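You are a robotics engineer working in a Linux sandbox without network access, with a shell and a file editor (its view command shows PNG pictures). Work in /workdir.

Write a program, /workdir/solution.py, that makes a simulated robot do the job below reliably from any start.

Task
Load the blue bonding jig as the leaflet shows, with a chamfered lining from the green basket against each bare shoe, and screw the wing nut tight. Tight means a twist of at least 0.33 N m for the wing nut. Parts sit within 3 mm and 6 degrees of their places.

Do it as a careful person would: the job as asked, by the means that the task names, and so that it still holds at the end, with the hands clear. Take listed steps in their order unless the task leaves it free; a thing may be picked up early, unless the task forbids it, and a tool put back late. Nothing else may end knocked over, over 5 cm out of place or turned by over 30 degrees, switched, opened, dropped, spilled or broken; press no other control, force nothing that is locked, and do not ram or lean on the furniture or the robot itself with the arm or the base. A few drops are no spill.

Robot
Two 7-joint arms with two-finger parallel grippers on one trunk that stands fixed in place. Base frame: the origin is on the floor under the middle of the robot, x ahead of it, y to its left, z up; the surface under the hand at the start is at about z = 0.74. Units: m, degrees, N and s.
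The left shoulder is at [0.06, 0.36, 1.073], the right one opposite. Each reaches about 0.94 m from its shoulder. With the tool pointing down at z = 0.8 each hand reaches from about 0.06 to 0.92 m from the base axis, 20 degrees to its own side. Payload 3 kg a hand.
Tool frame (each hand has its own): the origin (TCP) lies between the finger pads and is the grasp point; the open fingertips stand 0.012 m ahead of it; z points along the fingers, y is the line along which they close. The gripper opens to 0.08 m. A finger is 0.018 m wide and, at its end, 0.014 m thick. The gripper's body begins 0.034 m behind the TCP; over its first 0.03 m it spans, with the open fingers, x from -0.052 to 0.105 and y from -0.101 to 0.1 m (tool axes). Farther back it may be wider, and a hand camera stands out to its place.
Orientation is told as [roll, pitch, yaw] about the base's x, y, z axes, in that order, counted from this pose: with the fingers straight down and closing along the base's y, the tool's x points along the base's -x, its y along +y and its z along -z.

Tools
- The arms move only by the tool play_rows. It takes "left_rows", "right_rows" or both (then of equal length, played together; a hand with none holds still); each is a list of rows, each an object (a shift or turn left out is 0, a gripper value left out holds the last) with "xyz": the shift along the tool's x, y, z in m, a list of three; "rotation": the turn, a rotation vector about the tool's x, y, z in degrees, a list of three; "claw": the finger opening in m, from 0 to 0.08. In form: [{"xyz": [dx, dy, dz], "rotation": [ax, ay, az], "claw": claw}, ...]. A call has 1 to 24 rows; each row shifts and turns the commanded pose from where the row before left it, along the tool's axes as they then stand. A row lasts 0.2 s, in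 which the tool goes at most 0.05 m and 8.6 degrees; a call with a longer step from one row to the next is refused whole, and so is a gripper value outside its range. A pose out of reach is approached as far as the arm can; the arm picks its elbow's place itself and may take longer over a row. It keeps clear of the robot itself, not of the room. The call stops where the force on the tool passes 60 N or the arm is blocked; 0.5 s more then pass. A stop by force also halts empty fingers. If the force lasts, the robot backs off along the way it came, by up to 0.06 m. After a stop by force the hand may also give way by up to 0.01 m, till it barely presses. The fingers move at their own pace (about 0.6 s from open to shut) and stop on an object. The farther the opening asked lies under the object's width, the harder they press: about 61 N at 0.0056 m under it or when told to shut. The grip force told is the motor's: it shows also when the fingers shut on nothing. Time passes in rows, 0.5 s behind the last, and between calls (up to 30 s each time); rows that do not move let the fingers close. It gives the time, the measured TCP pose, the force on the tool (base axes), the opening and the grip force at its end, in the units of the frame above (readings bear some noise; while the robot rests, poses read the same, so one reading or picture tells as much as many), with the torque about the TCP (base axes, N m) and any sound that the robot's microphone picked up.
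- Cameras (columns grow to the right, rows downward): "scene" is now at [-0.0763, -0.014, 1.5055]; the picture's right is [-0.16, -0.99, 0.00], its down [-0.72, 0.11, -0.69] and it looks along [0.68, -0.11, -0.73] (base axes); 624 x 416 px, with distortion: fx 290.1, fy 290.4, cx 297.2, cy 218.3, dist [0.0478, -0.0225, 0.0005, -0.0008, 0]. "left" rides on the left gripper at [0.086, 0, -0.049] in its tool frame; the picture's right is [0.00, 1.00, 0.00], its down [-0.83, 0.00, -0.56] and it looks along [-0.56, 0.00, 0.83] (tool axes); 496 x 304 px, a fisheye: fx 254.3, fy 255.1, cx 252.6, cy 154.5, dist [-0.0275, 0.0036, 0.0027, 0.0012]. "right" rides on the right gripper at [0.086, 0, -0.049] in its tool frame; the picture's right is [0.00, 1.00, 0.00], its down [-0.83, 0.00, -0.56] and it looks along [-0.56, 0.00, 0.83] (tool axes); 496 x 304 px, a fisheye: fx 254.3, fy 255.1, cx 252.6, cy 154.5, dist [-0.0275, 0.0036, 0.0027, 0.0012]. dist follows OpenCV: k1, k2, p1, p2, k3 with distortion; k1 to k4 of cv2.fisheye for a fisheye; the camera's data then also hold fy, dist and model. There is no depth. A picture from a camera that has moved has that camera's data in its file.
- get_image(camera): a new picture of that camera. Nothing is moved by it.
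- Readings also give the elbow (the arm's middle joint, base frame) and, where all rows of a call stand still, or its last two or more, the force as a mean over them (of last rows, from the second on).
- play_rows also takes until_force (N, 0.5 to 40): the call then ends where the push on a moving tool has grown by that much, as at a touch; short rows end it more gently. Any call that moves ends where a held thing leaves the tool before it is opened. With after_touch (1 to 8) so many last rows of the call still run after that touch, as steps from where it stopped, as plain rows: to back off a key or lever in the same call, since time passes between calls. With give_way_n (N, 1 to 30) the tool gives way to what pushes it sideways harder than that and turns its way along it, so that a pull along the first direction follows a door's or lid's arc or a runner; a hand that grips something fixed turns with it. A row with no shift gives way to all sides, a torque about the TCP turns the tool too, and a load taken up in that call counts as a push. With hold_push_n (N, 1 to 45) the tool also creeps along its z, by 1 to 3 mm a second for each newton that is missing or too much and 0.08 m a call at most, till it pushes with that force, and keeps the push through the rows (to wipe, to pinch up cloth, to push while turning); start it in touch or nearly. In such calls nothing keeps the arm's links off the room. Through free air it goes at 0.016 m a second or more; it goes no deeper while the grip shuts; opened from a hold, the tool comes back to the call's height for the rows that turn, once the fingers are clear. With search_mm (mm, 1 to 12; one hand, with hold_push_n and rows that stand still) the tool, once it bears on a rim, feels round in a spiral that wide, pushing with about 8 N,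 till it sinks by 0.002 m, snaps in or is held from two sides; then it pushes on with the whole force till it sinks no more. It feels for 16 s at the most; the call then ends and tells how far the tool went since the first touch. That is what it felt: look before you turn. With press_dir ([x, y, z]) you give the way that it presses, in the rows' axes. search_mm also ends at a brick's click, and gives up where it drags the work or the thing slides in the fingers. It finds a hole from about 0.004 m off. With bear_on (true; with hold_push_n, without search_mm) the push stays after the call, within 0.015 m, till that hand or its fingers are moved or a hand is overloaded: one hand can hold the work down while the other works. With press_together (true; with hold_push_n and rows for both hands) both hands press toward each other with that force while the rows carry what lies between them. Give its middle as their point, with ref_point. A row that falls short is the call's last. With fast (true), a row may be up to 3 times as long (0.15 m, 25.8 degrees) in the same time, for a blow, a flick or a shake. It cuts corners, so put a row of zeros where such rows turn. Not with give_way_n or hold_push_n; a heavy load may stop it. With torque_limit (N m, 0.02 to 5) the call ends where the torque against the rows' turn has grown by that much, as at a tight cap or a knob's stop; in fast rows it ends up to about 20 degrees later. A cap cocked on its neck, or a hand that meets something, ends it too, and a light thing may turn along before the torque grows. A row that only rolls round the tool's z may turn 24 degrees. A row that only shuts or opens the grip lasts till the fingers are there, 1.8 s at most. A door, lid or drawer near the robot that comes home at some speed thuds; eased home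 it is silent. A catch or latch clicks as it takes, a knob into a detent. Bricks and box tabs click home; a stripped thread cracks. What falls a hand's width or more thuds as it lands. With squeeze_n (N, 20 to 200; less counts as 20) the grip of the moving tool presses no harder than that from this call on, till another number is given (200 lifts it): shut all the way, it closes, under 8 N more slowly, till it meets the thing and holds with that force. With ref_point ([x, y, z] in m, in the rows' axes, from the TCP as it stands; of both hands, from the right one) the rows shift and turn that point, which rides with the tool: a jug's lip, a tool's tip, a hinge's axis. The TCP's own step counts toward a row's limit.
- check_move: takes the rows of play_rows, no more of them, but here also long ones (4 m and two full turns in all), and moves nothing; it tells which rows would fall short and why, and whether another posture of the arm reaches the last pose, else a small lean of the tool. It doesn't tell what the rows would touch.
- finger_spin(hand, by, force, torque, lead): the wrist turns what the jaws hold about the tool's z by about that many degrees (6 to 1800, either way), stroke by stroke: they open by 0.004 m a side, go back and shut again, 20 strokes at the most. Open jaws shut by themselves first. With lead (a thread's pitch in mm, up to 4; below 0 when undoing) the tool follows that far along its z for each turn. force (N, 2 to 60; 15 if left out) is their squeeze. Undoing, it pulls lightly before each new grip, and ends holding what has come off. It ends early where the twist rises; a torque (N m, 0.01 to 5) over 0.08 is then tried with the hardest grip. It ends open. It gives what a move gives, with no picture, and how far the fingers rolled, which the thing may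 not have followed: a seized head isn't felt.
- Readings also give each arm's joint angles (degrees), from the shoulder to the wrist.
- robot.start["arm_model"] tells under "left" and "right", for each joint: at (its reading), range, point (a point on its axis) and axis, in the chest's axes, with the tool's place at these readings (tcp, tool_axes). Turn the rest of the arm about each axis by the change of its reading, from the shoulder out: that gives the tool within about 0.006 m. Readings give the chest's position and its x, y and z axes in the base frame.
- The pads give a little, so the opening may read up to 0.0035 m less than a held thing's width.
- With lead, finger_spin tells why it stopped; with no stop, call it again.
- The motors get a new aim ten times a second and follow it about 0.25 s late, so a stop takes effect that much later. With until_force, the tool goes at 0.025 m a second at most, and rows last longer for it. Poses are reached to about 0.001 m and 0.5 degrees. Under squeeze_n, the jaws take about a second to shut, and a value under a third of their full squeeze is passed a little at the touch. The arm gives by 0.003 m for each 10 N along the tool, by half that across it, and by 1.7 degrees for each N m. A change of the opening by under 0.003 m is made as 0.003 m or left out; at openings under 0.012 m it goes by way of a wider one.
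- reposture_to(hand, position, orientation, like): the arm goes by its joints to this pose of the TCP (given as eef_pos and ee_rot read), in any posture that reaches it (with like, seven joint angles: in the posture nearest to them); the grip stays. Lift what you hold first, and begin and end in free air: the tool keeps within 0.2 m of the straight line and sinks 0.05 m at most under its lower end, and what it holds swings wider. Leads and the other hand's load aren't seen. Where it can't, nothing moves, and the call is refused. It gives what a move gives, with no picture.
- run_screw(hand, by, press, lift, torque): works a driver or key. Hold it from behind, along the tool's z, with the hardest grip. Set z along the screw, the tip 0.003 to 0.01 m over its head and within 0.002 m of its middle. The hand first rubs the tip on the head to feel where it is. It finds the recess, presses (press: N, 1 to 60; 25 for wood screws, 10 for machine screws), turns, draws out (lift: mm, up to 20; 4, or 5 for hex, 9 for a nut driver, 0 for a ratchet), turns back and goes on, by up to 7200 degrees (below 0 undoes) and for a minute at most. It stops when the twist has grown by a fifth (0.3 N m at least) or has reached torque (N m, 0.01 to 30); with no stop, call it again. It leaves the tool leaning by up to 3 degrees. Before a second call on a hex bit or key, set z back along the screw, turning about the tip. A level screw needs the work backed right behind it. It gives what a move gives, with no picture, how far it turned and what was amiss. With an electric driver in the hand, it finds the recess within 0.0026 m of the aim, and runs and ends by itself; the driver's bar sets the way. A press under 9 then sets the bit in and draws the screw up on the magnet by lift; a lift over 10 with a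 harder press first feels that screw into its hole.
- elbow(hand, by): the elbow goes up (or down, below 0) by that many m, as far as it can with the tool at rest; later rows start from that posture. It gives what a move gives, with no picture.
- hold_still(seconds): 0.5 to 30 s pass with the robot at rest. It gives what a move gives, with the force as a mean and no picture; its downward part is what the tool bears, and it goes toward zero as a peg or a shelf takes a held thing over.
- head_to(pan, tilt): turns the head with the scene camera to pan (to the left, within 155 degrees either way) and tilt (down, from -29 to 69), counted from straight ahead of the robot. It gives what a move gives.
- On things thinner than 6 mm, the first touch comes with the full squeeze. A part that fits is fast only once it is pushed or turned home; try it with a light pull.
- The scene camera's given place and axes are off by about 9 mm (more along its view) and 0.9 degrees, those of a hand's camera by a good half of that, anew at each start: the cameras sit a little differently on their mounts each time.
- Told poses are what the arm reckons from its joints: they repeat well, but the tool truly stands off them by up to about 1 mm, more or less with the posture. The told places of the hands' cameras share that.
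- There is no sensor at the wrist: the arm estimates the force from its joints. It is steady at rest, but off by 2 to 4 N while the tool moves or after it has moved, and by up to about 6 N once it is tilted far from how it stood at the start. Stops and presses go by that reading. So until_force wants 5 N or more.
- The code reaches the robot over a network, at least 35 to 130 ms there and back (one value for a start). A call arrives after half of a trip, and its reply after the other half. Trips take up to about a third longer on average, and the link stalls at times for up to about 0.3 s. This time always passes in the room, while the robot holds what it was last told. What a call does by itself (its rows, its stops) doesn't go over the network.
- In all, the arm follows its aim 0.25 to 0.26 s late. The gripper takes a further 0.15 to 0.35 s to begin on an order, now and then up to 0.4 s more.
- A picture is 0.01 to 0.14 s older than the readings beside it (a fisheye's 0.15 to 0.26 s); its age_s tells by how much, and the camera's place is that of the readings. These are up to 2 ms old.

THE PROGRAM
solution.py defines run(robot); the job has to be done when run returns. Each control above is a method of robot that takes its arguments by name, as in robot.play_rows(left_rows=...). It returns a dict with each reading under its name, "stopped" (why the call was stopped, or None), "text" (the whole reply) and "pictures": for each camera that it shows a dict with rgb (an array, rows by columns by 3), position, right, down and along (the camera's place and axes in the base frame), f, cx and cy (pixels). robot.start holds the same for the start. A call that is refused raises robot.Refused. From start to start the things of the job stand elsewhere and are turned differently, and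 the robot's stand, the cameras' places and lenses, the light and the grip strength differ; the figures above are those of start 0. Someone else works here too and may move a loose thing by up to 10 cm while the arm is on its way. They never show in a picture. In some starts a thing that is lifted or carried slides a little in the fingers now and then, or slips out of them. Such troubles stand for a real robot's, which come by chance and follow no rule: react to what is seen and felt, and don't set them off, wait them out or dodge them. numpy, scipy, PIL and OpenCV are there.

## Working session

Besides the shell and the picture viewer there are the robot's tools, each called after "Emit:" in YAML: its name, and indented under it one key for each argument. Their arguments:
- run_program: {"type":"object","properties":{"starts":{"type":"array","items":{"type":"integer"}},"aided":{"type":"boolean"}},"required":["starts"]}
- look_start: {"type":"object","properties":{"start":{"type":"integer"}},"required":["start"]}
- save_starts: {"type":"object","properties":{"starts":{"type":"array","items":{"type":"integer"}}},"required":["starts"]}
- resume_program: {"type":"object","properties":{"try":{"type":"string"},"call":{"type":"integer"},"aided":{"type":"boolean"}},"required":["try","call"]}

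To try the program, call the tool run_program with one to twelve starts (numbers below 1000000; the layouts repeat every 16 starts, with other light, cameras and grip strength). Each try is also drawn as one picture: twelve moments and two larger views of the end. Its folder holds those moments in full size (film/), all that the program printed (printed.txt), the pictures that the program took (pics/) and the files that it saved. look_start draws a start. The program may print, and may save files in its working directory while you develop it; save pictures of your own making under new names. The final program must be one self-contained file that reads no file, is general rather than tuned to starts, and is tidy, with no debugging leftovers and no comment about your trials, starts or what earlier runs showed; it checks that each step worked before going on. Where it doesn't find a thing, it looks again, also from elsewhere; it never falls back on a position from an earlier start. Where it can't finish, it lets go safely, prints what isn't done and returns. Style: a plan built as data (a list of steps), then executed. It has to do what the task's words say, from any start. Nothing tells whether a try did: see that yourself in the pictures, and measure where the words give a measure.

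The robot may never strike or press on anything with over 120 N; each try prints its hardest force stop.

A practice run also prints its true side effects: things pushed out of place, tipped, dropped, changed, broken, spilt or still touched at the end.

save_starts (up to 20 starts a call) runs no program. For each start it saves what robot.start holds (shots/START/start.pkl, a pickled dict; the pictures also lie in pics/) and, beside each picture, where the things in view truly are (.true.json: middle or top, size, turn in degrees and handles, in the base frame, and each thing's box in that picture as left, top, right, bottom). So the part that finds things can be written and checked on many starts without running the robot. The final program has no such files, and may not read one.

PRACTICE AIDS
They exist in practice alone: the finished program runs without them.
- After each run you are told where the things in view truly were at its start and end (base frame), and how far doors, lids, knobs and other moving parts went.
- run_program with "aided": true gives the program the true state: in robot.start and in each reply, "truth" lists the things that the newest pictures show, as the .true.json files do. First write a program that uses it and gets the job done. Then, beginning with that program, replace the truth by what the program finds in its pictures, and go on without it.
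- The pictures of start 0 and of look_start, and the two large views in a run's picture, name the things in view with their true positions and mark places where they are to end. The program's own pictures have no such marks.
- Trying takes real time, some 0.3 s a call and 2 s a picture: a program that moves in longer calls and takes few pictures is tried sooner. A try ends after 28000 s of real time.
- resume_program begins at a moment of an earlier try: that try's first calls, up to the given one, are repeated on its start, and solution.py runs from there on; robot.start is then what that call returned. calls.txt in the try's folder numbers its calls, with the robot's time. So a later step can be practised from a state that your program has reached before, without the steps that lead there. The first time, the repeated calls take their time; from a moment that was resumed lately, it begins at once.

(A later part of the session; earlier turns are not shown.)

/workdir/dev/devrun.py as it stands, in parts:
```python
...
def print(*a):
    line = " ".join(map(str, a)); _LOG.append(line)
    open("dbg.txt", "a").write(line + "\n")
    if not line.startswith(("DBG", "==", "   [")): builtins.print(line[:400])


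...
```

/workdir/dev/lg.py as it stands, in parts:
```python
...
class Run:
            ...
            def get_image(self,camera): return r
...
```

Emit:
resume_program:
  try: "039_start60"
  call: 309

```text
start 60: the program ran to its end; ended at 612 s after 36 calls; force stops 0; side effects: bj nut is still touched; picture: runs/040_start60/film.png
truly, at the start (base frame, m): clamp ring middle [0.849, -0.159, 0.747], turned 142.0 degrees; spreader cone middle [0.823, 0.045, 0.753], turned 136.0 degrees; chamfered lining middle [0.486, 0.118, 0.753], turned 23.0 degrees; bare clutch shoe middle [0.679, -0.168, 0.75], turned 91.0 degrees; chamfered lining middle [0.53, 0.153, 0.753], turned 30.0 degrees; bare clutch shoe middle [0.658, -0.273, 0.75], turned 21.0 degrees; chamfered lining middle [0.583, 0.171, 0.753], turned 37.0 degrees; bare clutch shoe middle [0.772, -0.363, 0.75], turned 130.0 degrees; thick washer middle [0.542, -0.077, 0.754], turned 156.0 degrees; wing nut middle [0.799, -0.052, 0.751], turned -91.0 degrees; washer rest middle [0.542, -0.077, 0.746], turned -24.0 degrees; green basket middle [0.534, 0.15, 0.778], turned 29.0 degrees
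truly, at the end (base frame, m): clamp ring middle [0.655, -0.042, 0.761], turned 121.0 degrees; spreader cone middle [0.655, -0.042, 0.774], turned 25.0 degrees; chamfered lining middle [0.619, -0.072, 0.764], turned -140.0 degrees; bare clutch shoe middle [0.65, -0.01, 0.764], turned 100.0 degrees; chamfered lining middle [0.647, 0.004, 0.764], turned 101.0 degrees; bare clutch shoe middle [0.686, -0.053, 0.764], turned -21.0 degrees; chamfered lining middle [0.699, -0.057, 0.764], turned -20.0 degrees; bare clutch shoe middle [0.63, -0.062, 0.764], turned -141.0 degrees; thick washer middle [0.655, -0.042, 0.789], turned -122.0 degrees; wing nut middle [0.655, -0.041, 0.802], turned -18.0 degrees; washer rest middle [0.542, -0.077, 0.746], turned -24.0 degrees; green basket middle [0.532, 0.149, 0.778], turned 29.0 degrees; leaflet middle [0.91, 0.191, 0.873], turned -47.0 degrees; red-taped bundle middle [0.871, -0.315, 0.75], turned -62.0 degrees; door middle [0.491, 0.98, 0.999], turned to 0.0 degrees (shut 0.0, open 100.0); door lever middle [0.675, 0.758, 1.021], turned to -0.0 degrees (shut 0.0, open 40.0)
truly, parts that move: door turns from 0 (shut) to 100 (open) degrees: 0 at the start, 0 to 0 on the way, 0 at the end; door lever turns from 0 (shut) to 40 (open) degrees: -0 at the start, -0 to -0 on the way, -0 at the end; brown mailer left inner wall turns from 90 (shut) to 0 (open) degrees: 0 at the start, 0 to 0 on the way, 0 at the end; brown mailer left wall top turns from 90 (shut) to 0 (open) degrees: 0 at the start, 0 to 0 on the way, 0 at the end; brown mailer left back ear turns from 90 (shut) to 0 (open) degrees: 0 at the start, 0 to 0 on the way, 0 at the end; brown mailer left front ear turns from 90 (shut) to 0 (open) degrees: -0 at the start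, -0 to -0 on the way, -0 at the end; brown mailer left outer wall turns from 90 (shut) to 0 (open) degrees: 0 at the start, 0 to 0 on the way, 0 at the end
-0.14 -1:-0.9/-0.12 -2:-1.9/-0.62 -3:-2.7/-0.37 -4:-3.8/-0.35 -5:-4.9/-0.42 -6:-6.0/-0.40 -7:-6.8/-0.36 -8:-8.0/-0.33 -11:-10.7/-0.41 -14:-14.0/-0.24 -17:-16.7/-0.42 -20:-19.2/-0.46 -30:-29.5/-0.58 -40:-40.1/-0.31 -37:-38.6/0.48 -34:-35.6/0.49 -31:-32.6/0.79 -28:-29.6/0.83 -25:-26.8/0.88 -22:-23.7/0.61 -19:-20.7/0.88 -16:-17.8/0.72 -13:-15.2/0.88 -10:-12.1/0.65 -8.5:-10.3/0.73 -7:-8.8/0.75 -5.5:-7.3/0.82 -4:-5.8/0.57 -2.5:-4.2/0.66 -1:-2.7/0.76 0.5:-1.2/0.71 2:0.2/0.78 3.5:1.4/0.52 5:2.9/0.93 6.5:4.3/0.52 8:5.7/0.97
```

Emit:
resume_program:
  try: "039_start56"
  call: 275

```text
start 56: the program ran to its end; ended at 557 s after 36 calls; force stops 0; side effects: bj nut is still touched; picture: runs/041_start56/film.png
truly, at the start (base frame, m): clamp ring middle [0.798, -0.065, 0.75], turned 128.0 degrees; spreader cone middle [0.657, 0.085, 0.756], turned 135.0 degrees; chamfered lining middle [0.435, 0.091, 0.756], turned 40.0 degrees; bare clutch shoe middle [0.592, -0.189, 0.753], turned 94.0 degrees; chamfered lining middle [0.466, 0.137, 0.756], turned 47.0 degrees; bare clutch shoe middle [0.781, -0.218, 0.753], turned -46.0 degrees; chamfered lining middle [0.512, 0.169, 0.756], turned 54.0 degrees; bare clutch shoe middle [0.669, -0.246, 0.753], turned -101.0 degrees; thick washer middle [0.516, -0.065, 0.757], turned 131.0 degrees; wing nut middle [0.731, 0.041, 0.755], turned 124.0 degrees; washer rest middle [0.516, -0.065, 0.749], turned -49.0 degrees; green basket middle [0.471, 0.135, 0.781], turned 46.0 degrees; leaflet middle [0.8, 0.264, 0.876], turned -38.0 degrees
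truly, at the end (base frame, m): clamp ring middle [0.622, -0.033, 0.764], turned 142.0 degrees; spreader cone middle [0.622, -0.034, 0.777], turned 58.0 degrees; chamfered lining middle [0.589, -0.065, 0.767], turned -137.0 degrees; bare clutch shoe middle [0.615, -0.002, 0.767], turned 104.0 degrees; chamfered lining middle [0.611, 0.012, 0.767], turned 104.0 degrees; bare clutch shoe middle [0.653, -0.043, 0.767], turned -16.0 degrees; chamfered lining middle [0.667, -0.046, 0.767], turned -15.0 degrees; bare clutch shoe middle [0.599, -0.056, 0.767], turned -136.0 degrees; thick washer middle [0.621, -0.034, 0.792], turned 125.0 degrees; wing nut middle [0.622, -0.034, 0.806], turned 175.0 degrees; washer rest middle [0.516, -0.065, 0.749], turned -49.0 degrees; green basket middle [0.473, 0.136, 0.781], turned 46.0 degrees; door lever middle [0.59, 0.765, 1.024], turned to -0.0 degrees (shut 0.0, open 40.0); door middle [0.391, 0.974, 1.002], turned to 0.0 degrees (shut 0.0, open 100.0); leaflet middle [0.8, 0.264, 0.876], turned -38.0 degrees; red-taped bundle middle [0.855, -0.293, 0.753], turned -58.0 degrees
truly, parts that move: door lever turns from 0 (shut) to 40 (open) degrees: -0 at the start, -0 to -0 on the way, -0 at the end; door turns from 0 (shut) to 100 (open) degrees: 0 at the start, 0 to 0 on the way, 0 at the end; brown mailer left inner wall turns from 90 (shut) to 0 (open) degrees: 0 at the start, 0 to 0 on the way, 0 at the end; brown mailer left wall top turns from 90 (shut) to 0 (open) degrees: 0 at the start, 0 to 0 on the way, 0 at the end; brown mailer left outer wall turns from 90 (shut) to 0 (open) degrees: 0 at the start, 0 to 0 on the way, 0 at the end; brown mailer left back ear turns from 90 (shut) to 0 (open) degrees: 0 at the start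, 0 to 0 on the way, 0 at the end
-0.25 -1:-1.0/-0.41 -2:-1.8/-0.44 -3:-2.9/-0.61 -4:-3.8/-0.31 -5:-4.6/-0.54 -6:-5.6/-0.37 -7:-6.5/-0.43 -8:-7.5/-0.83 -11:-10.5/-0.75 -14:-13.8/-0.74 -17:-16.6/-0.52 -20:-19.7/-0.56 -30:330.2/-0.38 -40:319.8/-0.22 -37:322.2/0.10 -34:325.2/0.08 -31:328.2/0.11 -28:-29.0/0.22 -25:-26.1/0.20 -22:-23.2/0.18 -19:-19.9/0.16 -16:-17.2/0.23 -13:-14.4/0.35 -10:-11.4/0.44 -8.5:-9.9/0.52 -7:-8.3/0.48 -5.5:-7.0/0.41 -4:-5.4/0.55 -2.5:-4.1/0.58 -1:-2.4/0.54 0.5:-1.2/0.59 2:0.4/0.58 3.5:2.0/0.51 5:3.5/0.55 6.5:4.9/0.40 8:6.5/0.24
```

```bash
cd /workdir; grep -il "crack\|strip" runs/*/printed.txt runs/*/dbg.txt 2>/dev/null | head; cat > solution.py <<'E'
import numpy as np
def run(robot):
    r = robot.start
    side = "right" if r["right_grip_width"] < 0.03 else "left"
    y0, m0 = r[side + "_ee_rot"][2], r[side + "_moment"][2]
    out, total = [], 0
    for i, step in enumerate([3] * 70):
        r = robot.play_rows(**{side + "_rows": [{"rotation": [0, 0, step]}, {}]})
        total += step
        out.append("%g:%.1f/%.2f/%.0f" % (total, (y0 - r[side + "_ee_rot"][2]) % 360, r[side + "_moment"][2], r[side + "_grip_width"] * 1000))
        if i % 4 == 3:
            t = robot.get_image(camera=side).get("truth", [])
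            t = t.get("things", t) if isinstance(t, dict) else t
            out.append("<%s>" % [[v for k, v in x.items() if "turn" in k or "yaw" in k] for x in t if "nut" in str(x.get("name"))])
        odd = [l for l in r["text"].splitlines() if "sound" in l or "crack" in l]
        if odd or r["stopped"]: out.append(str(odd) + str(r["stopped"])); break
        if r[side + "_moment"][2] > 2.5: break
    print(m0, " ".join(out))
E
```

```text
(no output)
```

Emit:
resume_program:
  try: "039_start56"
  call: 275
  aided: true

```text
start 56: the program ran to its end; ended at 556 s after 41 calls; force stops 0; side effects: bj nut is still touched; picture: runs/042_start56/film.png
truly, at the start (base frame, m): clamp ring middle [0.798, -0.065, 0.75], turned 128.0 degrees; spreader cone middle [0.657, 0.085, 0.756], turned 135.0 degrees; chamfered lining middle [0.435, 0.091, 0.756], turned 40.0 degrees; bare clutch shoe middle [0.592, -0.189, 0.753], turned 94.0 degrees; chamfered lining middle [0.466, 0.137, 0.756], turned 47.0 degrees; bare clutch shoe middle [0.781, -0.218, 0.753], turned -46.0 degrees; chamfered lining middle [0.512, 0.169, 0.756], turned 54.0 degrees; bare clutch shoe middle [0.669, -0.246, 0.753], turned -101.0 degrees; thick washer middle [0.516, -0.065, 0.757], turned 131.0 degrees; wing nut middle [0.731, 0.041, 0.755], turned 124.0 degrees; washer rest middle [0.516, -0.065, 0.749], turned -49.0 degrees; green basket middle [0.471, 0.135, 0.781], turned 46.0 degrees; leaflet middle [0.8, 0.264, 0.876], turned -38.0 degrees
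truly, at the end (base frame, m): clamp ring middle [0.622, -0.033, 0.764], turned 142.0 degrees; spreader cone middle [0.622, -0.034, 0.777], turned 55.0 degrees; chamfered lining middle [0.589, -0.065, 0.767], turned -137.0 degrees; bare clutch shoe middle [0.615, -0.002, 0.767], turned 104.0 degrees; chamfered lining middle [0.611, 0.012, 0.767], turned 104.0 degrees; bare clutch shoe middle [0.653, -0.043, 0.767], turned -16.0 degrees; chamfered lining middle [0.667, -0.046, 0.767], turned -15.0 degrees; bare clutch shoe middle [0.599, -0.056, 0.768], turned -137.0 degrees; thick washer middle [0.621, -0.033, 0.792], turned 109.0 degrees; wing nut middle [0.622, -0.034, 0.805], turned 101.0 degrees; washer rest middle [0.516, -0.065, 0.749], turned -49.0 degrees; green basket middle [0.473, 0.136, 0.781], turned 46.0 degrees; door lever middle [0.59, 0.765, 1.024], turned to -0.0 degrees (shut 0.0, open 40.0); door middle [0.391, 0.974, 1.002], turned to 0.0 degrees (shut 0.0, open 100.0); leaflet middle [0.8, 0.264, 0.876], turned -38.0 degrees; red-taped bundle middle [0.855, -0.293, 0.753], turned -58.0 degrees
truly, parts that move: door lever turns from 0 (shut) to 40 (open) degrees: -0 at the start, -0 to -0 on the way, -0 at the end; door turns from 0 (shut) to 100 (open) degrees: 0 at the start, 0 to 0 on the way, 0 at the end
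-0.25 3:1.0/0.60/18 6:4.3/0.68/19 9:7.5/0.57/19 12:10.6/0.50/19 <[[175.0]]> 15:13.3/0.59/19 18:16.5/0.55/20 21:19.1/1.02/20 24:21.9/0.75/20 <[[170.0]]> 27:24.7/0.90/20 30:27.4/0.93/20 33:30.7/1.02/20 36:33.2/1.38/20 <[[159.0]]> 39:36.0/1.01/20 42:38.9/1.50/20 45:42.0/1.22/20 48:44.8/1.57/20 <[[148.0]]> 51:47.4/1.89/20 54:50.4/1.65/20 57:53.1/1.79/20 60:56.1/1.84/21 <[[138.0]]> 63:59.0/1.98/21 66:62.8/1.78/21 69:65.7/1.44/21 72:68.5/1.93/21 <[[125.0]]> 75:71.3/1.75/21 78:74.1/1.78/21 81:77.1/2.12/21 84:79.6/1.74/21 <[[114.0]]> 87:82.4/2.23/21 90:85.4/2.28/21 93:88.5/2.03/21 96:91.1/2.29/22 <[[104.0]]> 99:94.2/2.84/22
```

```bash
cd /workdir && ls dev && cat build.sh final.sh && wc -l dev/p*.py && cat dev/p0_doc.py dev/p9_run.py
```

```text
base.py
c1.py
c10.py
c11.py
c12.py
c13.py
c14.py
c15.py
c16.py
c17.py
c18.py
c19.py
c2.py
c20.py
c21.py
c22.py
c23.py
c24.py
c25.py
c26.py
c27.py
c28.py
c29.py
c3.py
c30.py
c31.py
c32.py
c33.py
c34.py
c35.py
c36.py
c37.py
c38.py
c4.py
c40.py
c41.py
c42.py
c43.py
c44.py
c45.py
c46.py
c5.py
c6.py
c7.py
c8.py
c9.py
cases
cs.py
d1.py
d2.py
d3.py
d4.py
d5.py
d6.py
data.py
devrun.py
dv.py
e1.py
e30.py
e31.py
e32.py
e33.py
e34.py
e35.py
e36.py
e37.py
e38.py
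e39.py
ed.py
hues.pkl
io_.py
joints.npy
lg.py
lint.py
m1.py
m2.py
m3.py
m4.py
m5.py
m6.py
mont.py
p0_doc.py
p1_geom.py
p2_models.py
p3_vision.py
p4_find.py
p5_hand.py
p6_kinds.py
p7_bench.py
p8_job.py
p9_run.py
replay.py
shapefit.py
t1.py
t2.py
t3.py
t4.py
t5.py
t6.py
t7.py
t8.py
t9.py
#!/bin/bash
cd /workdir; cat dev/p[0-9]*_*.py dev/devrun.py dev/$1.py > solution.py
if [ -n "$2" ]; then sed -i "s/^RESUME = None/RESUME = ('$2', $3)/" solution.py; python -c "
import pickle; print('resume call', pickle.load(open('runs/$2/log.pkl','rb'))['states'][$3][0])"; fi
python -c "import solution"
python dev/lint.py
#!/bin/bash
cd /workdir; cat dev/p[0-9]*_*.py | grep -v 'print("DBG' > solution.py
python -c "import solution"; python dev/lint.py; wc solution.py; awk 'length>120' solution.py | wc -l
     8 dev/p0_doc.py
   218 dev/p1_geom.py
    35 dev/p2_models.py
   214 dev/p3_vision.py
   224 dev/p4_find.py
   219 dev/p5_hand.py
   175 dev/p6_kinds.py
   329 dev/p7_bench.py
   565 dev/p8_job.py
     9 dev/p9_run.py
  1996 total
"""Load the bonding jig: three shoes, the clamp ring, three linings, the spreader cone, the washer and the wing nut.

PLAN lists the steps and Job carries them out. Things are found by laying the edges of solid models on the edges in the
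hand cameras' pictures. A part is looked at again before the grip, measured in the fingers, and checked on its seat;
one that has moved or fallen is searched for and taken anew.

Poses and points are in metres in the base frame; dimensions, margins and short ways are in mm; angles in degrees.
"""


def run(robot):
    job, steps = Job(robot), list(PLAN)
    while steps and job.carry_out(*steps[0][1:]):
        print(f"Done: {steps.pop(0)[0]}.")
    job.withdraw()
    for words, *_ in steps:
        print(f"Not done: {words}.")
```

```bash
cd /workdir && cat dev/p8_job.py | head -420
```

```text
# ---------------------------------------------------------------- doing the job

HOVER, ATTEMPTS, WOUND_BACK = 55.0, 10, 140.0
LOOSE_PARTS_HEIGHT, CLUTTER_HEIGHT = 0.029, 0.048
FEELERS = MM * np.array([(0, 0), (0, 0), (1.4, 0), (-1.4, 0), (0, 1.4), (0, -1.4)])


@dataclass
class Way:
    """How a part gets to a seat: grasp is the tool's pose at the grip, held the part's pose in the tool."""
    hand: Hand
    grip: Grip
    part: Part
    grasp: np.ndarray
    held: np.ndarray
    seat: np.ndarray


class Job:
    def __init__(self, robot):
        self.robot, self.bench = robot, Bench()
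        self.hands = [Hand(robot, "right"), Hand(robot, "left")]
        self.active, self.scene = None, None
        self.way, self.holding = None, False
        self.failures = []          # ways that ended in trouble

    # ------------------------------------------------------------ getting about

    def travel(self, hand, goal, load=None, opening=None):
        """Rise, cross at the least height that clears everything, and come down on the goal."""
        bench, start, boxes = self.bench, hand.aim, hand_boxes(max(hand.opening, opening or 0), 0)
        if load is not None:
            boxes = np.concatenate([boxes, [[load.min(0), load.max(0)]]])
        clouds = bench.clouds(margin=7.0)

        def clear(pose):
            unseen = LOOSE_PARTS_HEIGHT if bench.from_stud(pose[:3, 3]) < 0.26 else CLUTTER_HEIGHT
            return (np.isfinite(hand.strain(pose, 12)) and lowest(pose, boxes) > bench.table + unseen
                    and lowest(pose, BODY_BOXES) > bench.table + CLUTTER_HEIGHT and np.isfinite(crowding(pose, boxes, clouds)))

        bearing = hand.bearing((start[:3, 3] + goal[:3, 3]) / 2)
        detours = [[]] + [[tool_pose((*(hand.shoulder[:2] + polar(away, bearing)), 0), yaw_and_tilt(like)[0])]
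                          for away in (0.55, 0.42) for like in (start, goal)]
        for detour, height in itertools.product(detours, bench.table + np.arange(0.06 if load is None else 0.044, 0.33, 0.009)):
            stops = [raised(pose, max(height - pose[2, 3], 0) / MM) for pose in (start, *detour, goal)]
            if all(map(clear, stops)) and all(clear(p) for a, b in zip(stops, stops[1:]) for p in hand.path(a, b, 15)):
                hand.move(*stops, goal, stride=STRIDE if load is None else LOADED_STRIDE, opening=opening)
                return
        raise Trouble(f"the {hand.side} hand has no clear way")

    def unwind(self, hand):
        """Bring an arm that has wound itself up back to its first posture, high over the table."""
        if hand.wound_up():
            with suppress(Trouble):
                hand.move(raised(hand.aim, max(self.bench.table + 0.27 - hand.aim[2, 3], 0) / MM), stride=LOADED_STRIDE)
            hand.reposture()
            print("DBG unwound", hand.joints)

    def use(self, hand):
        """Make this the hand at work: the other one goes aside, and this one's camera is calibrated."""
        if self.active:
            self.unwind(self.active)
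        if self.active not in (None, hand):
            self.travel(self.active, self.active.park)
        self.active = hand
        if not hand.calibrated:
            self.calibrate(hand)

    def viewpoint(self, hand, target, distance, yaw, pitch):
        """The cost and the pose of the best look at a target, near this heading (from the arm's) and pitch."""
        poses = [(0.03 * abs(y) + 0.1 * abs(p) + hand.strain(pose), pose)
                 for y in (0, 25, -25, 50, -50) for p in (0, -10, -20, -30, -40) if pitch + p > -26
                 for pose in [hand.looking_at(target, distance, hand.bearing(target) + yaw + y, pitch + p)]]
        boxes, clouds = hand_boxes(OPEN), self.bench.clouds(margin=15.0)
        return cheapest(poses, lambda pose: crowding(pose, boxes, clouds) + 3 * self.bench.screened(target, (pose @ hand.camera)[:3, 3])
                        if lowest(pose, boxes) > self.bench.table + 0.088 else np.inf)

    # ------------------------------------------------------------ finding things

    def get_bearings(self):
        """Put both arms aside and find the jig, the basket and the leaflets with the head's camera."""
        for hand in self.hands:
            hand.move(hand.park, opening=OPEN)
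        pan, tilt = self.robot.start["head pan, tilt"]
        for turned in (0, 30, -30, 60, -60):
            if turned:
                self.robot.head_to(pan=pan + turned, tilt=tilt)
            self.scene = View(self.robot.get_image(camera="scene")["pictures"]["scene"])
            jig = find_blue_plate(self.scene, Map((0.6, 0), 0.7, 0.003), TABLE_GUESS + PLATE_THICK * MM)
            if jig is not None:
                self.bench.set_jig(jig)
                self.map_room()
                return
        raise Trouble("the blue jig was not found")

    def map_room(self):
        """Place the basket and the leaflets by the head's picture, shifted so that its jig falls on the known one."""
        bench, jig = self.bench, self.bench.jig[:3, 3]
        shown = find_blue_plate(self.scene, Map(jig, 0.2, 0.003), jig[2])
        if shown is not None:
            self.scene.pose = shift(*(jig - shown[:3, 3])) @ self.scene.pose
        beyond = np.linalg.norm(jig[:2] - self.scene.pose[:2, 3])
        bench.boards = find_boards(self.scene, Map(jig, 0.8, 0.003), bench.table, beyond)
        guess, = scan(self.scene, Map(jig, 0.5, 0.004), BASKET, BASKETS.tint, bench.table, np.arange(0, 180, 3), 1)
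        bench.basket = Part(BASKETS, guess)

    def calibrate(self, hand):
        """Look at the jig from several sides to learn where it is and how the hand's camera truly sits."""
        bench, first = self.bench, not any(h.calibrated for h in self.hands)
        views, spotted, guess = [], [], bench.jig
        for distance, yaw, pitch in ((0.21, 0, 25), (0.17, -75, 22), (0.17, 0, -15), (0.17, 75, 22), (0.17, 60, -5),
                                     (0.19, -45, 0), (0.24, 30, 15), (0.24, -30, 15)):
            pose = self.viewpoint(hand, guess[:3, 3] + 0.01 * UP, distance, yaw, pitch)[1]
            if pose is None or len(views) == 5:
                continue
            self.travel(hand, pose, opening=OPEN)
            view = hand.look()
            unsure = first and not views
            if unsure:
                plate = find_blue_plate(view, Map(guess[:3, 3], 0.16, 0.002), guess[2, 3])
                guess = guess if plate is None else plate
            others = [(p.kind.shape, p.pose) for p in bench.placed]
            support, jig = spot_jig(view, guess, others, (0, 90, 180, 270) if unsure else (0,))
            if support > 0.6:
                views, spotted, guess = views + [view], spotted + [jig], level(jig)
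        if len(views) < 3:
            raise Trouble(f"the {hand.side} camera does not make out the jig")
        hand.mount, jig = calibrate(views, spotted)
        hand.calibrated = True
        print("DBG calibrated", hand.side, len(views), as_six(hand.mount), as_six(jig))
        if first:
            bench.set_jig(jig)
            self.map_room()

    def find_basket(self):
        self.bench.basket.quality = 0.0
        self.survey({BASKETS: 1}, self.bench.basket.middle)

    def take_stock(self):
        self.use(self.hands[0])
        self.find_basket()
        self.survey({SHOES: 3, RINGS: 1, CONES: 1, WASHERS: 1, NUTS: 1})

    def look_at(self, spot, distance, yaw, pitch):
        """A view of a spot by the hand that has it easier, or None if neither gets there."""
        looks = [(cost + 4 * (hand is not self.active), hand, pose) for hand in self.hands
                 for cost, pose in [self.viewpoint(hand, spot, distance, yaw, pitch)] if pose is not None]
        if looks:
            _, hand, pose = min(looks, key=lambda look: look[0])
            self.use(hand)
            with suppress(Trouble):
                self.travel(hand, pose, opening=OPEN)
                return hand.look()
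        return None

    def survey(self, wanted, near=None):
        """Look over the table, outward from a place, till as many of each kind are known as wanted."""
        bench = self.bench
        missing = lambda: [kind for kind, count in wanted.items() if len(bench.known(kind)) < count]
        away = bench.jig[:3, 3] - bench.basket.middle
        spots = bench.spots_round(bench.jig[:3, 3] + 0.13 * away / np.linalg.norm(away) if near is None else near)
        for yaw, distance in ((0, 0.27), (60, 0.22), (-60, 0.22)):
            views = []
            for spot in spots[:40 if yaw == 0 else 9]:
                if not missing():
                    return
                if not any(view.shows_well(spot) for view in views) and (view := self.look_at(spot, distance, yaw, 22)):
                    views.append(view)
                    for kind in missing():
                        bench.notice(view, kind)
                    print("DBG survey", spot, [(p.kind.name, round(p.quality, 2)) for p in bench.loose])
            if missing() and yaw == 0:      # a doubtful sighting may stand in the missing part's place
                bench.loose = [part for part in bench.loose if part.quality > SURE]

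    def search(self):
        """Look for the part that has gone astray: round its last place from three sides, then all over the table."""
        bench, lost = self.bench, self.bench.astray
        if lost.kind is LININGS:
            self.find_basket()
        for spot in bench.spots_round(lost.middle)[:9]:
            views = [view for yaw in (-50, 0, 50) if (view := self.look_at(spot, 0.22, yaw, 22 - abs(yaw) / 3))]
            if len(views) > 1:
                if lost.kind is WASHERS and bench.rest is not None:
                    bench.rest = bench.rest_in(views, bench.rest[:3, 3], 40, bench.bodies(), bench.rest)
                bench.notice_fallen(views, spot)
            for view in views:
                if bench.astray:
                    bench.notice(view, lost.kind)
            if not bench.astray:
                return
        self.survey({lost.kind: len(bench.known(lost.kind)) + 1}, lost.middle)
        bench.astray = None

    def find(self, kind):
        """The parts of a kind to choose from; one that lies on the jig goes first."""
        bench = self.bench
        if not bench.astray and not bench.known(kind):
            self.survey({kind: 1}, bench.basket.middle if kind is LININGS else None)
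            if not bench.known(kind):
                bench.astray = Part(kind, bench.basket.pose if kind is LININGS else bench.jig)
        if bench.astray:
            self.search()
        if not bench.known(kind):
            raise Hopeless(f"no {kind.name} was found")
        return [part for part in bench.known(kind) if bench.from_stud(part.cloud).min() < 0.065] or bench.known(kind)

    # ------------------------------------------------------------ choosing a way

    def grasp_cost(self, hand, grip, part, grasp):
        boxes = hand_boxes(grip.opening, grip.width)
        cost = self.bench.table_cost(grasp, boxes) + 0.1 * hand.strain(raised(grasp, HOVER), 8)
        if not np.isfinite(cost) or gap(grasp, BODY_BOXES, part.cloud) < 4:
            return np.inf
        if lean(part.pose) > 10 and min(gap(raised(grasp, by), hand_boxes(grip.opening), part.cloud) for by in (0, 6, 12)) < 0.5:
            return np.inf
        cost += 8 * min(self.bench.screened(part.cloud[::20], (raised(grasp, 12) @ hand.camera)[:3, 3]), 0.6)
        for failed in self.failures:
            cost += 3 * (failed.hand is hand) * np.exp(-np.sum((as_six(inv(failed.grasp) @ grasp) / 25) ** 2))
        clouds = self.bench.clouds(without=part)
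        return cost + crowding(grasp, boxes, clouds) + 2 * max(2.5 - gap(grasp, boxes, clouds[-1][0]), 0)

    def release(self, grip, part, tool):
        """The cost of letting a part go with the tool at this pose, and how far (mm) above it that has to be."""
        bench, fall, boxes = self.bench, part.kind.fall, hand_boxes(grip.loose, grip.width)
        if not np.isfinite(bench.table_cost(raised(tool, fall), boxes)):
            return np.inf, fall
        clouds = bench.clouds(without=part)
        cost = lambda by, clouds: bench.table_cost(raised(tool, by), boxes) + crowding(raised(tool, by), boxes, clouds)
        free = lambda by: np.isfinite(cost(by, clouds))
        low, high = 0.0, 0.0 if free(0) else fall
        if not free(high):
            return np.inf, fall
        while high - low > 0.6:
            low, high = (low, (low + high) / 2) if free((low + high) / 2) else ((low + high) / 2, high)
        return 0.12 * high + cost(high, clouds[:-1]), high

    def best_seat(self, hand, grip, part, seats, twist):
        """The cost of putting a held part on the easiest of the seats, and that seat; the wrist is now at this twist."""
        twist, weight = (WOUND_BACK, 0.05) if part.kind is NUTS else (twist, 0.003)
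        ends = [(hand.strain(seat @ grip.pose), seat) for place in seats for seat in part.kind.spun(place)]
        ends = [(cost + weight * abs(hand.twist(seat @ grip.pose) - twist), seat) for cost, seat in ends if np.isfinite(cost)]
        return cheapest(ends, lambda seat: self.release(grip, part, seat @ grip.pose)[0])

    def chooser(self, grips, parts):
        """A function that gives the easiest way to bring one of the parts to one of some seats, or None."""
        @cache
        def best_grasp(hand, grip):
            costs, motions = grip.slack
            grasps = [(hand.strain(grasp) + cost, (part, grasp)) for part in parts for pose in part.kind.spun(part.pose) @ grip.pose
                      if pose[2, 2] < 0 for cost, grasp in zip(costs, pose @ motions)]
            return cheapest(grasps, lambda item: self.grasp_cost(hand, grip, *item))

        def choose(seats):
            ways = {}

            def effort(option):
                hand, grip = option
                taking, taken = best_grasp(hand, grip) if any((seat @ grip.pose)[2, 2] < 0 for seat in seats) else (np.inf, None)
                if taken is None:
                    return np.inf
                putting, seat = self.best_seat(hand, grip, taken[0], seats, hand.twist(taken[1]))
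                ways[option] = Way(hand, grip, *taken, inv(grip.pose), seat)
                return taking + putting

            cost, option = cheapest([(1.5 * (hand is not self.active) + 1.5 * (not hand.calibrated) + grip.cost, (hand, grip))
                                     for hand in self.hands for grip in grips], effort)
            print("DBG choose", round(cost, 1), option[0].side, as_six(option[1].pose @ shift(z=0.012))[:3], option[1].opening, "lean", *(round(lean(p)) for p in (ways[option].part.pose, ways[option].seat, ways[option].grasp @ DOWN, ways[option].seat @ option[1].pose @ DOWN))) if option and parts[0].quality else 0
            return ways.get(option)

        return choose

    def plan(self, kind, seats):
        """A way to a seat on the jig or, where there is none, to a better place on the table; and which it is."""
        parts = self.find(kind)
        choose = self.chooser(kind.grips, [part for part in parts if lean(part.pose) < 10])
        if way := (kind is LININGS and choose(seats[:1])) or choose(seats):
            return way, True
        for part in sorted(parts, key=lambda part: lean(part.pose)):
            choose = self.chooser([*kind.grips, *kind.other_grips], [part])
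            for places in self.bench.free_places(part):
                while way := choose(places):
                    if lean(way.seat) > 1 or self.chooser(kind.grips, [Part(kind, way.seat)])(seats):
                        return way, False
                    places = [place for place in places if misfit(kind, place, way.seat)[1] > 1]
        self.shove(parts[0])
        raise Trouble(f"no hand can bring the {kind.name} to its seat")

    # ------------------------------------------------------------ taking and putting

    def shove(self, part):
        """Push a part that no grip gets at towards more room, with the shut fingers."""
        bench, boxes, options = self.bench, hand_boxes(0), []
        for (cost, behind, push), yaw, pitch, roll in itertools.product(
                bench.ways_out(part), range(0, 360, 30), (0, 15), (0, 10, -10, 20, -20, 23, -23)):
            start = tool_pose(behind, yaw, pitch, roll) @ shift(z=-FINGERTIP * MM)
            start = shift(z=behind[2] - lowest(start, boxes)) @ start
            options += [(cost + 0.1 * (pitch + abs(roll)) + hand.strain(start) + 3 * (hand is not self.active), (hand, start, push))
                        for hand in self.hands]
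        bench.lose(part)
        clouds = bench.clouds()

        def effort(option):
            hand, start, push = option
            poses = [raised(shift(*share * push) @ start, by) for share in (0, 0.5, 1) for by in (0, 25)]
            blocked = any(np.isinf(hand.strain(p, 8) + bench.table_cost(p, boxes)) or np.isinf(crowding(p, boxes, clouds)) for p in poses)
            return np.inf if blocked else crowding(start, boxes, [*clouds, (part.cloud, 1.0)])

        if option := cheapest(options, effort)[1]:
            hand, start, push = option
            print("DBG shove", hand.side, push / MM, as_six(start), yaw_and_tilt(start))
            self.use(hand)
            self.travel(hand, raised(start, 25), opening=0)
            if hand.lower(25) < 1:
                hand.play(hand.path(hand.aim, shift(*push) @ hand.aim, 2 * CREEP), until_force=TOUCH)
                bench.astray.pose = shift(*push) @ part.pose
            hand.move(raised(hand.aim, HOVER), stride=NEAR_STRIDE)

    def approach(self, kind, seats):
        """Bring a hand over a part that is still where it was seen; returns its way and whether that leads to the jig."""
        for _ in range(5):
            way, direct = self.plan(kind, seats)
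            self.way, hand, grip, part = way, way.hand, way.grip, way.part
            self.use(hand)
            before = part.pose
            self.travel(hand, raised(way.grasp, HOVER), opening=grip.opening)
            if self.bench.look_again(hand.look(), part):
                way.grasp, moved = part.pose @ inv(before) @ way.grasp, max(misfit(kind, part.pose, before))
                if moved < 1 or (moved < 15 and np.isfinite(self.grasp_cost(hand, grip, part, way.grasp))):
                    return way, direct
        raise Trouble(f"the {kind.name} is not where it was seen")

    def pick(self, way):
        """Take a part; from here on its place counts as unknown, till it is seen again."""
        hand, grip, part, name = way.hand, way.grip, way.part, way.part.kind.name
        hold = inv(part.pose) @ way.grasp
        top = (part.cloud[:, 2].max() - lowest(way.grasp, hand_boxes(grip.opening))) / MM
        hand.move(raised(way.grasp, top + 5), stride=15)
        self.bench.lose(part)
        if not self.bench.look_closely(hand.look(), part):
            raise Trouble(f"the {name} has moved")
        hand.trim(raised(part.pose @ hold, top + 3))
        left = hand.lower((hand.pose[2, 3] - (part.pose @ hold)[2, 3]) / MM)
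        print("DBG grasp off", as_six(inv(part.pose @ hold) @ hand.pose), left)
        if left > 1.5:
            raise Trouble(f"the fingers met something at the {name}")
        hand.grip(grip.width - 8)
        print("DBG width", hand.opening)
        if not grip.holds(hand.opening):
            raise Trouble(f"the grip missed the {name}")
        self.holding = True
        hand.move(raised(hand.aim, 22), stride=5)
        self.check_hold(way)

    def check_hold(self, way):
        """Feel whether the part is still in the fingers; if not, it lies somewhere on the way since it was last felt."""
        part, now = self.bench.astray, way.hand.pose @ way.held
        if not way.grip.holds(way.hand.opening):
            part.pose = shift(*(now - part.pose)[:3, 3] / 2) @ part.pose
            raise Trouble(f"the {part.kind.name} slipped from the fingers")
        part.pose = now

    def carry_to(self, way, height):
        self.travel(way.hand, raised(way.seat @ inv(way.held), height), load=carry(way.held, way.part.kind.shape.points))
        self.check_hold(way)

    def see_hold(self, way):
        """Measure how the part sits in the fingers; returns the view and whether the part shows in it."""
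        view = way.hand.look()
        held = self.bench.held_in(view, way.part.kind, way.grip)
        way.held = way.held if held is None else held
        return view, held is not None

    def line_up(self, way, aside):
        """Measure the held part against the jig and bring it just over its seat; returns the tool's seated pose."""
        hand, kind = way.hand, way.part.kind
        for _ in range(3):
            view, seen = self.see_hold(way)
            if not seen:
                raise Trouble(f"the {kind.name} is not seen in the fingers")
            jig = self.bench.jig_in(view, [(kind.shape, view.tool @ way.held)])
            goal = level(jig) @ inv(self.bench.jig) @ way.seat @ inv(way.held) @ shift(*aside)
            off = as_six(inv(goal) @ raised(hand.pose, (goal[2, 3] - hand.pose[2, 3]) / MM))
            print("DBG line up", as_six(inv(self.bench.jig) @ jig), off)
            if np.linalg.norm(off[:3]) < 4 and np.linalg.norm(off[3:]) < 4:
                break
            hand.move(raised(goal, kind.entry + 8), stride=NEAR_STRIDE)
        hand.trim(raised(goal, kind.entry + 3))
        self.check_hold(way)
        return goal

    def feel_in(self, way):
        """Lower a held part onto its seat, trying again a little aside if it catches; returns the tool's seated pose."""
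        hand, kind = way.hand, way.part.kind
        for aside in FEELERS[:, ::-1] if kind is LININGS else FEELERS:
            goal = self.line_up(way, aside)
            above = lambda: (hand.pose[2, 3] - goal[2, 3]) / MM
            end = THREAD_LENGTH - 3 if kind is NUTS else self.release(way.grip, way.part, goal)[1] + 0.3
            hand.lower(above() - end, until=TOUCH if kind is NUTS else FIRM_TOUCH)
            print("DBG lowered", end, above(), hand.force)
            if above() < (THREAD_LENGTH + 2.2 if kind is NUTS else max(kind.fall, end + 1.2) + 0.8):
                return goal
            hand.move(raised(goal, kind.entry + 8), stride=5)
        raise Trouble(f"the {kind.name} does not go onto its seat")

    def let_go(self, hand, grip):
        hand.grip(grip.loose)
        self.holding = False
        hand.move(raised(hand.aim, 15), stride=5, opening=grip.loose)
        hand.move(raised(hand.aim, HOVER - 15), opening=OPEN)

    def set_aside(self, way):
        """Set the part down on the table, to take it anew."""
        hand = way.hand
        self.carry_to(way, 30)
        self.see_hold(way)
        goal = way.seat @ inv(way.held)
        hand.move(raised(goal, 28), stride=NEAR_STRIDE)
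        hand.lower(28 - self.release(way.grip, way.part, goal)[1])
```

```bash
cd /workdir && sed -n 420,570p dev/p8_job.py
```

```text
        hand.lower(28 - self.release(way.grip, way.part, goal)[1])
        self.bench.tilted += [way.seat] if lean(way.seat) > 1 else []
        self.let_go(hand, way.grip)

    def fetch(self, kind, seats):
        """Take a part with a grip that brings it to a free seat; on the way it may be set down and taken anew."""
        for _ in range(4):
            way, direct = self.approach(kind, self.bench.free_seats(kind, seats))
            self.pick(way)
            if direct:
                self.carry_to(way, kind.entry + 9)
                return way
            self.set_aside(way)
        raise Trouble(f"no grip brings the {kind.name} to its seat")

    def confirm(self, hand, kind, seat):
        """Check, from more sides if in doubt, that a part sits on its seat; one that is seen off it counts as loose again."""
        bench, seen = self.bench, []
        for yaw in (None, 50, -50):
            pose = None if yaw is None else self.viewpoint(hand, carry(seat, kind.shape.middle), 0.16, yaw, 5)[1]
            if pose is not None:
                self.travel(hand, pose, opening=OPEN)
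            part, (distance, angle) = bench.seated_in(hand.look(), kind, seat)
            print("DBG seated", kind.name, round(part.quality, 2), as_six(inv(seat) @ part.pose), distance, angle)
            if part.quality > 0.45 and distance < 3.5 and angle < 5:
                bench.placed.append(Part(kind, seat, part.quality))
                bench.astray, bench.tilted = None, []
                return
            seen.append(part)
        part = max(seen, key=lambda part: part.quality)
        if part.quality > 0.6:
            bench.add(part)
        raise Trouble(f"the {kind.name} is not on its seat")

    def load(self, kind, seats):
        """Put a part on a free seat, unless one that slipped from the fingers has fallen onto it."""
        for part, seat in itertools.product(self.find(kind), self.bench.free_seats(kind, seats)):
            if max(misfit(kind, part.pose, seat)) < 4:
                self.bench.lose(part)
                self.confirm(self.active, kind, seat)
                return
        way = self.fetch(kind, seats)
        self.feel_in(way)
        self.let_go(way.hand, way.grip)
        self.confirm(way.hand, kind, way.seat)

    # ------------------------------------------------------------ the wing nut

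    def start_thread(self, kind, seats):
        """Set the nut on the stud and give it its first turn under a light push."""
        way = self.fetch(kind, seats)
        hand = way.hand
        seated = self.feel_in(way)[2, 3]
        stud, start, stroke = (hand.pose @ way.held)[:3, 3], raised(hand.aim, -1.5), hand.twist(hand.aim) + 90
        stopped = hand.play([about(stud, turn(z=-angle)) @ raised(start, -PITCH * angle / 360)
                             for angle in np.linspace(0, stroke, int(stroke / SWING) + 2)], torque_limit=TIGHT / 2)
        print("DBG nut started", (hand.pose[2, 3] - seated) / MM, stopped, hand.force, hand.moment)
        nut = shift(*way.seat[:3, 3]) @ shift(z=hand.pose[2, 3] - seated) @ turn(z=heading(hand.pose @ way.held))
        self.let_go(hand, way.grip)
        self.confirm(hand, kind, nut)

    def tighten(self):
        """Turn the nut by its hub, half a turn a stroke, till the twist has risen twice at the seat."""
        hand, bench, nut = self.active, self.bench, self.bench.placed[-1]
        seat, wide = bench.jig @ shift(z=NUT_SEAT * MM), BY_THE_WINGS.opening
        tools = [nut.pose @ turn(z=angle) @ BY_THE_HUB.pose for angle in (0, 180)]
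        tool = min(tools, key=lambda pose: abs(hand.twist(pose) - 40))
        self.travel(hand, raised(tool, 24), opening=wide)
        if hand.lower((hand.pose[2, 3] - tool[2, 3]) / MM) > 2:
            raise Trouble("the fingers met something at the wing nut")
        hand.trim(tool)
        height, stops = (nut.pose[2, 3] - seat[2, 3]) / MM, 0
        while stops < 2:
            if height < -4.5:
                raise Trouble("the wing nut does not come tight")
            hand.grip(0)
            if abs(hand.opening - BY_THE_HUB.width) > 3:
                raise Trouble("the grip missed the wing nut")
            before = hand.twist(hand.pose)
            stopped = hand.roll(60 if stops else before + 90, 2.6 if stops else 23 if height > 4 else SWING,
                                PITCH * (height > 0), torque_limit=TIGHT)
            stroke = before - hand.twist(hand.pose)
            print("DBG stroke", round(height, 1), round(stroke), hand.force, hand.moment, round(hand.opening, 1))
            if stopped and "torque" not in stopped:
                raise Trouble(f"the turn was held up: {stopped}")
            height, stops = height - PITCH * stroke / 360, stops + 1 if stopped else 0
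            nut.pose = about(seat[:3, 3], turn(z=-stroke)) @ raised(nut.pose, -PITCH * stroke / 360)
            if stops < 2 and hand.twist(hand.pose) < -45:
                hand.grip(wide)
                hand.roll(-180)
        self.let_go(hand, BY_THE_WINGS)
        bench.placed.remove(nut)
        part, (distance, angle) = bench.seated_in(hand.look(), NUTS, shift(*seat[:3, 3]) @ turn(z=heading(nut.pose)))
        bench.placed.append(part)
        print("DBG tight", round(part.quality, 2), as_six(inv(seat) @ part.pose), distance, angle)
        if height > 3 and (part.quality < 0.45 or distance > 3):
            raise Hopeless("the wing nut jams before it is down")

    # ------------------------------------------------------------ carrying out the plan

    def recover(self):
        """After a trouble: set down what the hand still holds, and bring the hand into free air."""
        hand, way, holding = self.active, self.way, self.holding
        self.way, self.holding = None, False
        self.failures += [way] if way else []
        if hand is None:
            return
        hand.move(raised(hand.aim, 10 if holding else 0), stride=5)
        if holding and way.grip.holds(hand.opening):
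            self.unwind(hand)
            seats = (self.best_seat(hand, way.grip, way.part, places, hand.twist(hand.aim))[1]
                     for places in self.bench.free_places(way.part))
            way.seat = next((seat for seat in seats if seat is not None), way.part.pose)
            self.set_aside(way)
        else:
            hand.grip(way.grip.opening if way else hand.opening + 14)
            hand.move(raised(hand.aim, max(self.bench.table + 0.11 - hand.aim[2, 3], 0.005) / MM), stride=NEAR_STRIDE)

    def carry_out(self, action, *arguments):
        """Do one step of the plan, with new attempts after troubles; returns whether it is done."""
        troubled = False
        for _ in range(ATTEMPTS):
            try:
                if troubled:
                    self.recover()
                getattr(self, action)(*arguments)
                self.way = None
                return True
            except (Trouble, self.robot.Refused) as trouble:
                print(f"Trouble: {trouble}.")
                troubled = True
                if isinstance(trouble, Hopeless):
                    break
        return False

    def withdraw(self):
        """Let go of everything and put the arm aside."""
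        for _ in range(3):
            try:
                self.recover()
                if self.active:
                    self.unwind(self.active)
                    self.travel(self.active, self.active.park, opening=OPEN)
                return
            except (Trouble, self.robot.Refused) as trouble:
                print(f"Trouble: {trouble}.")
```

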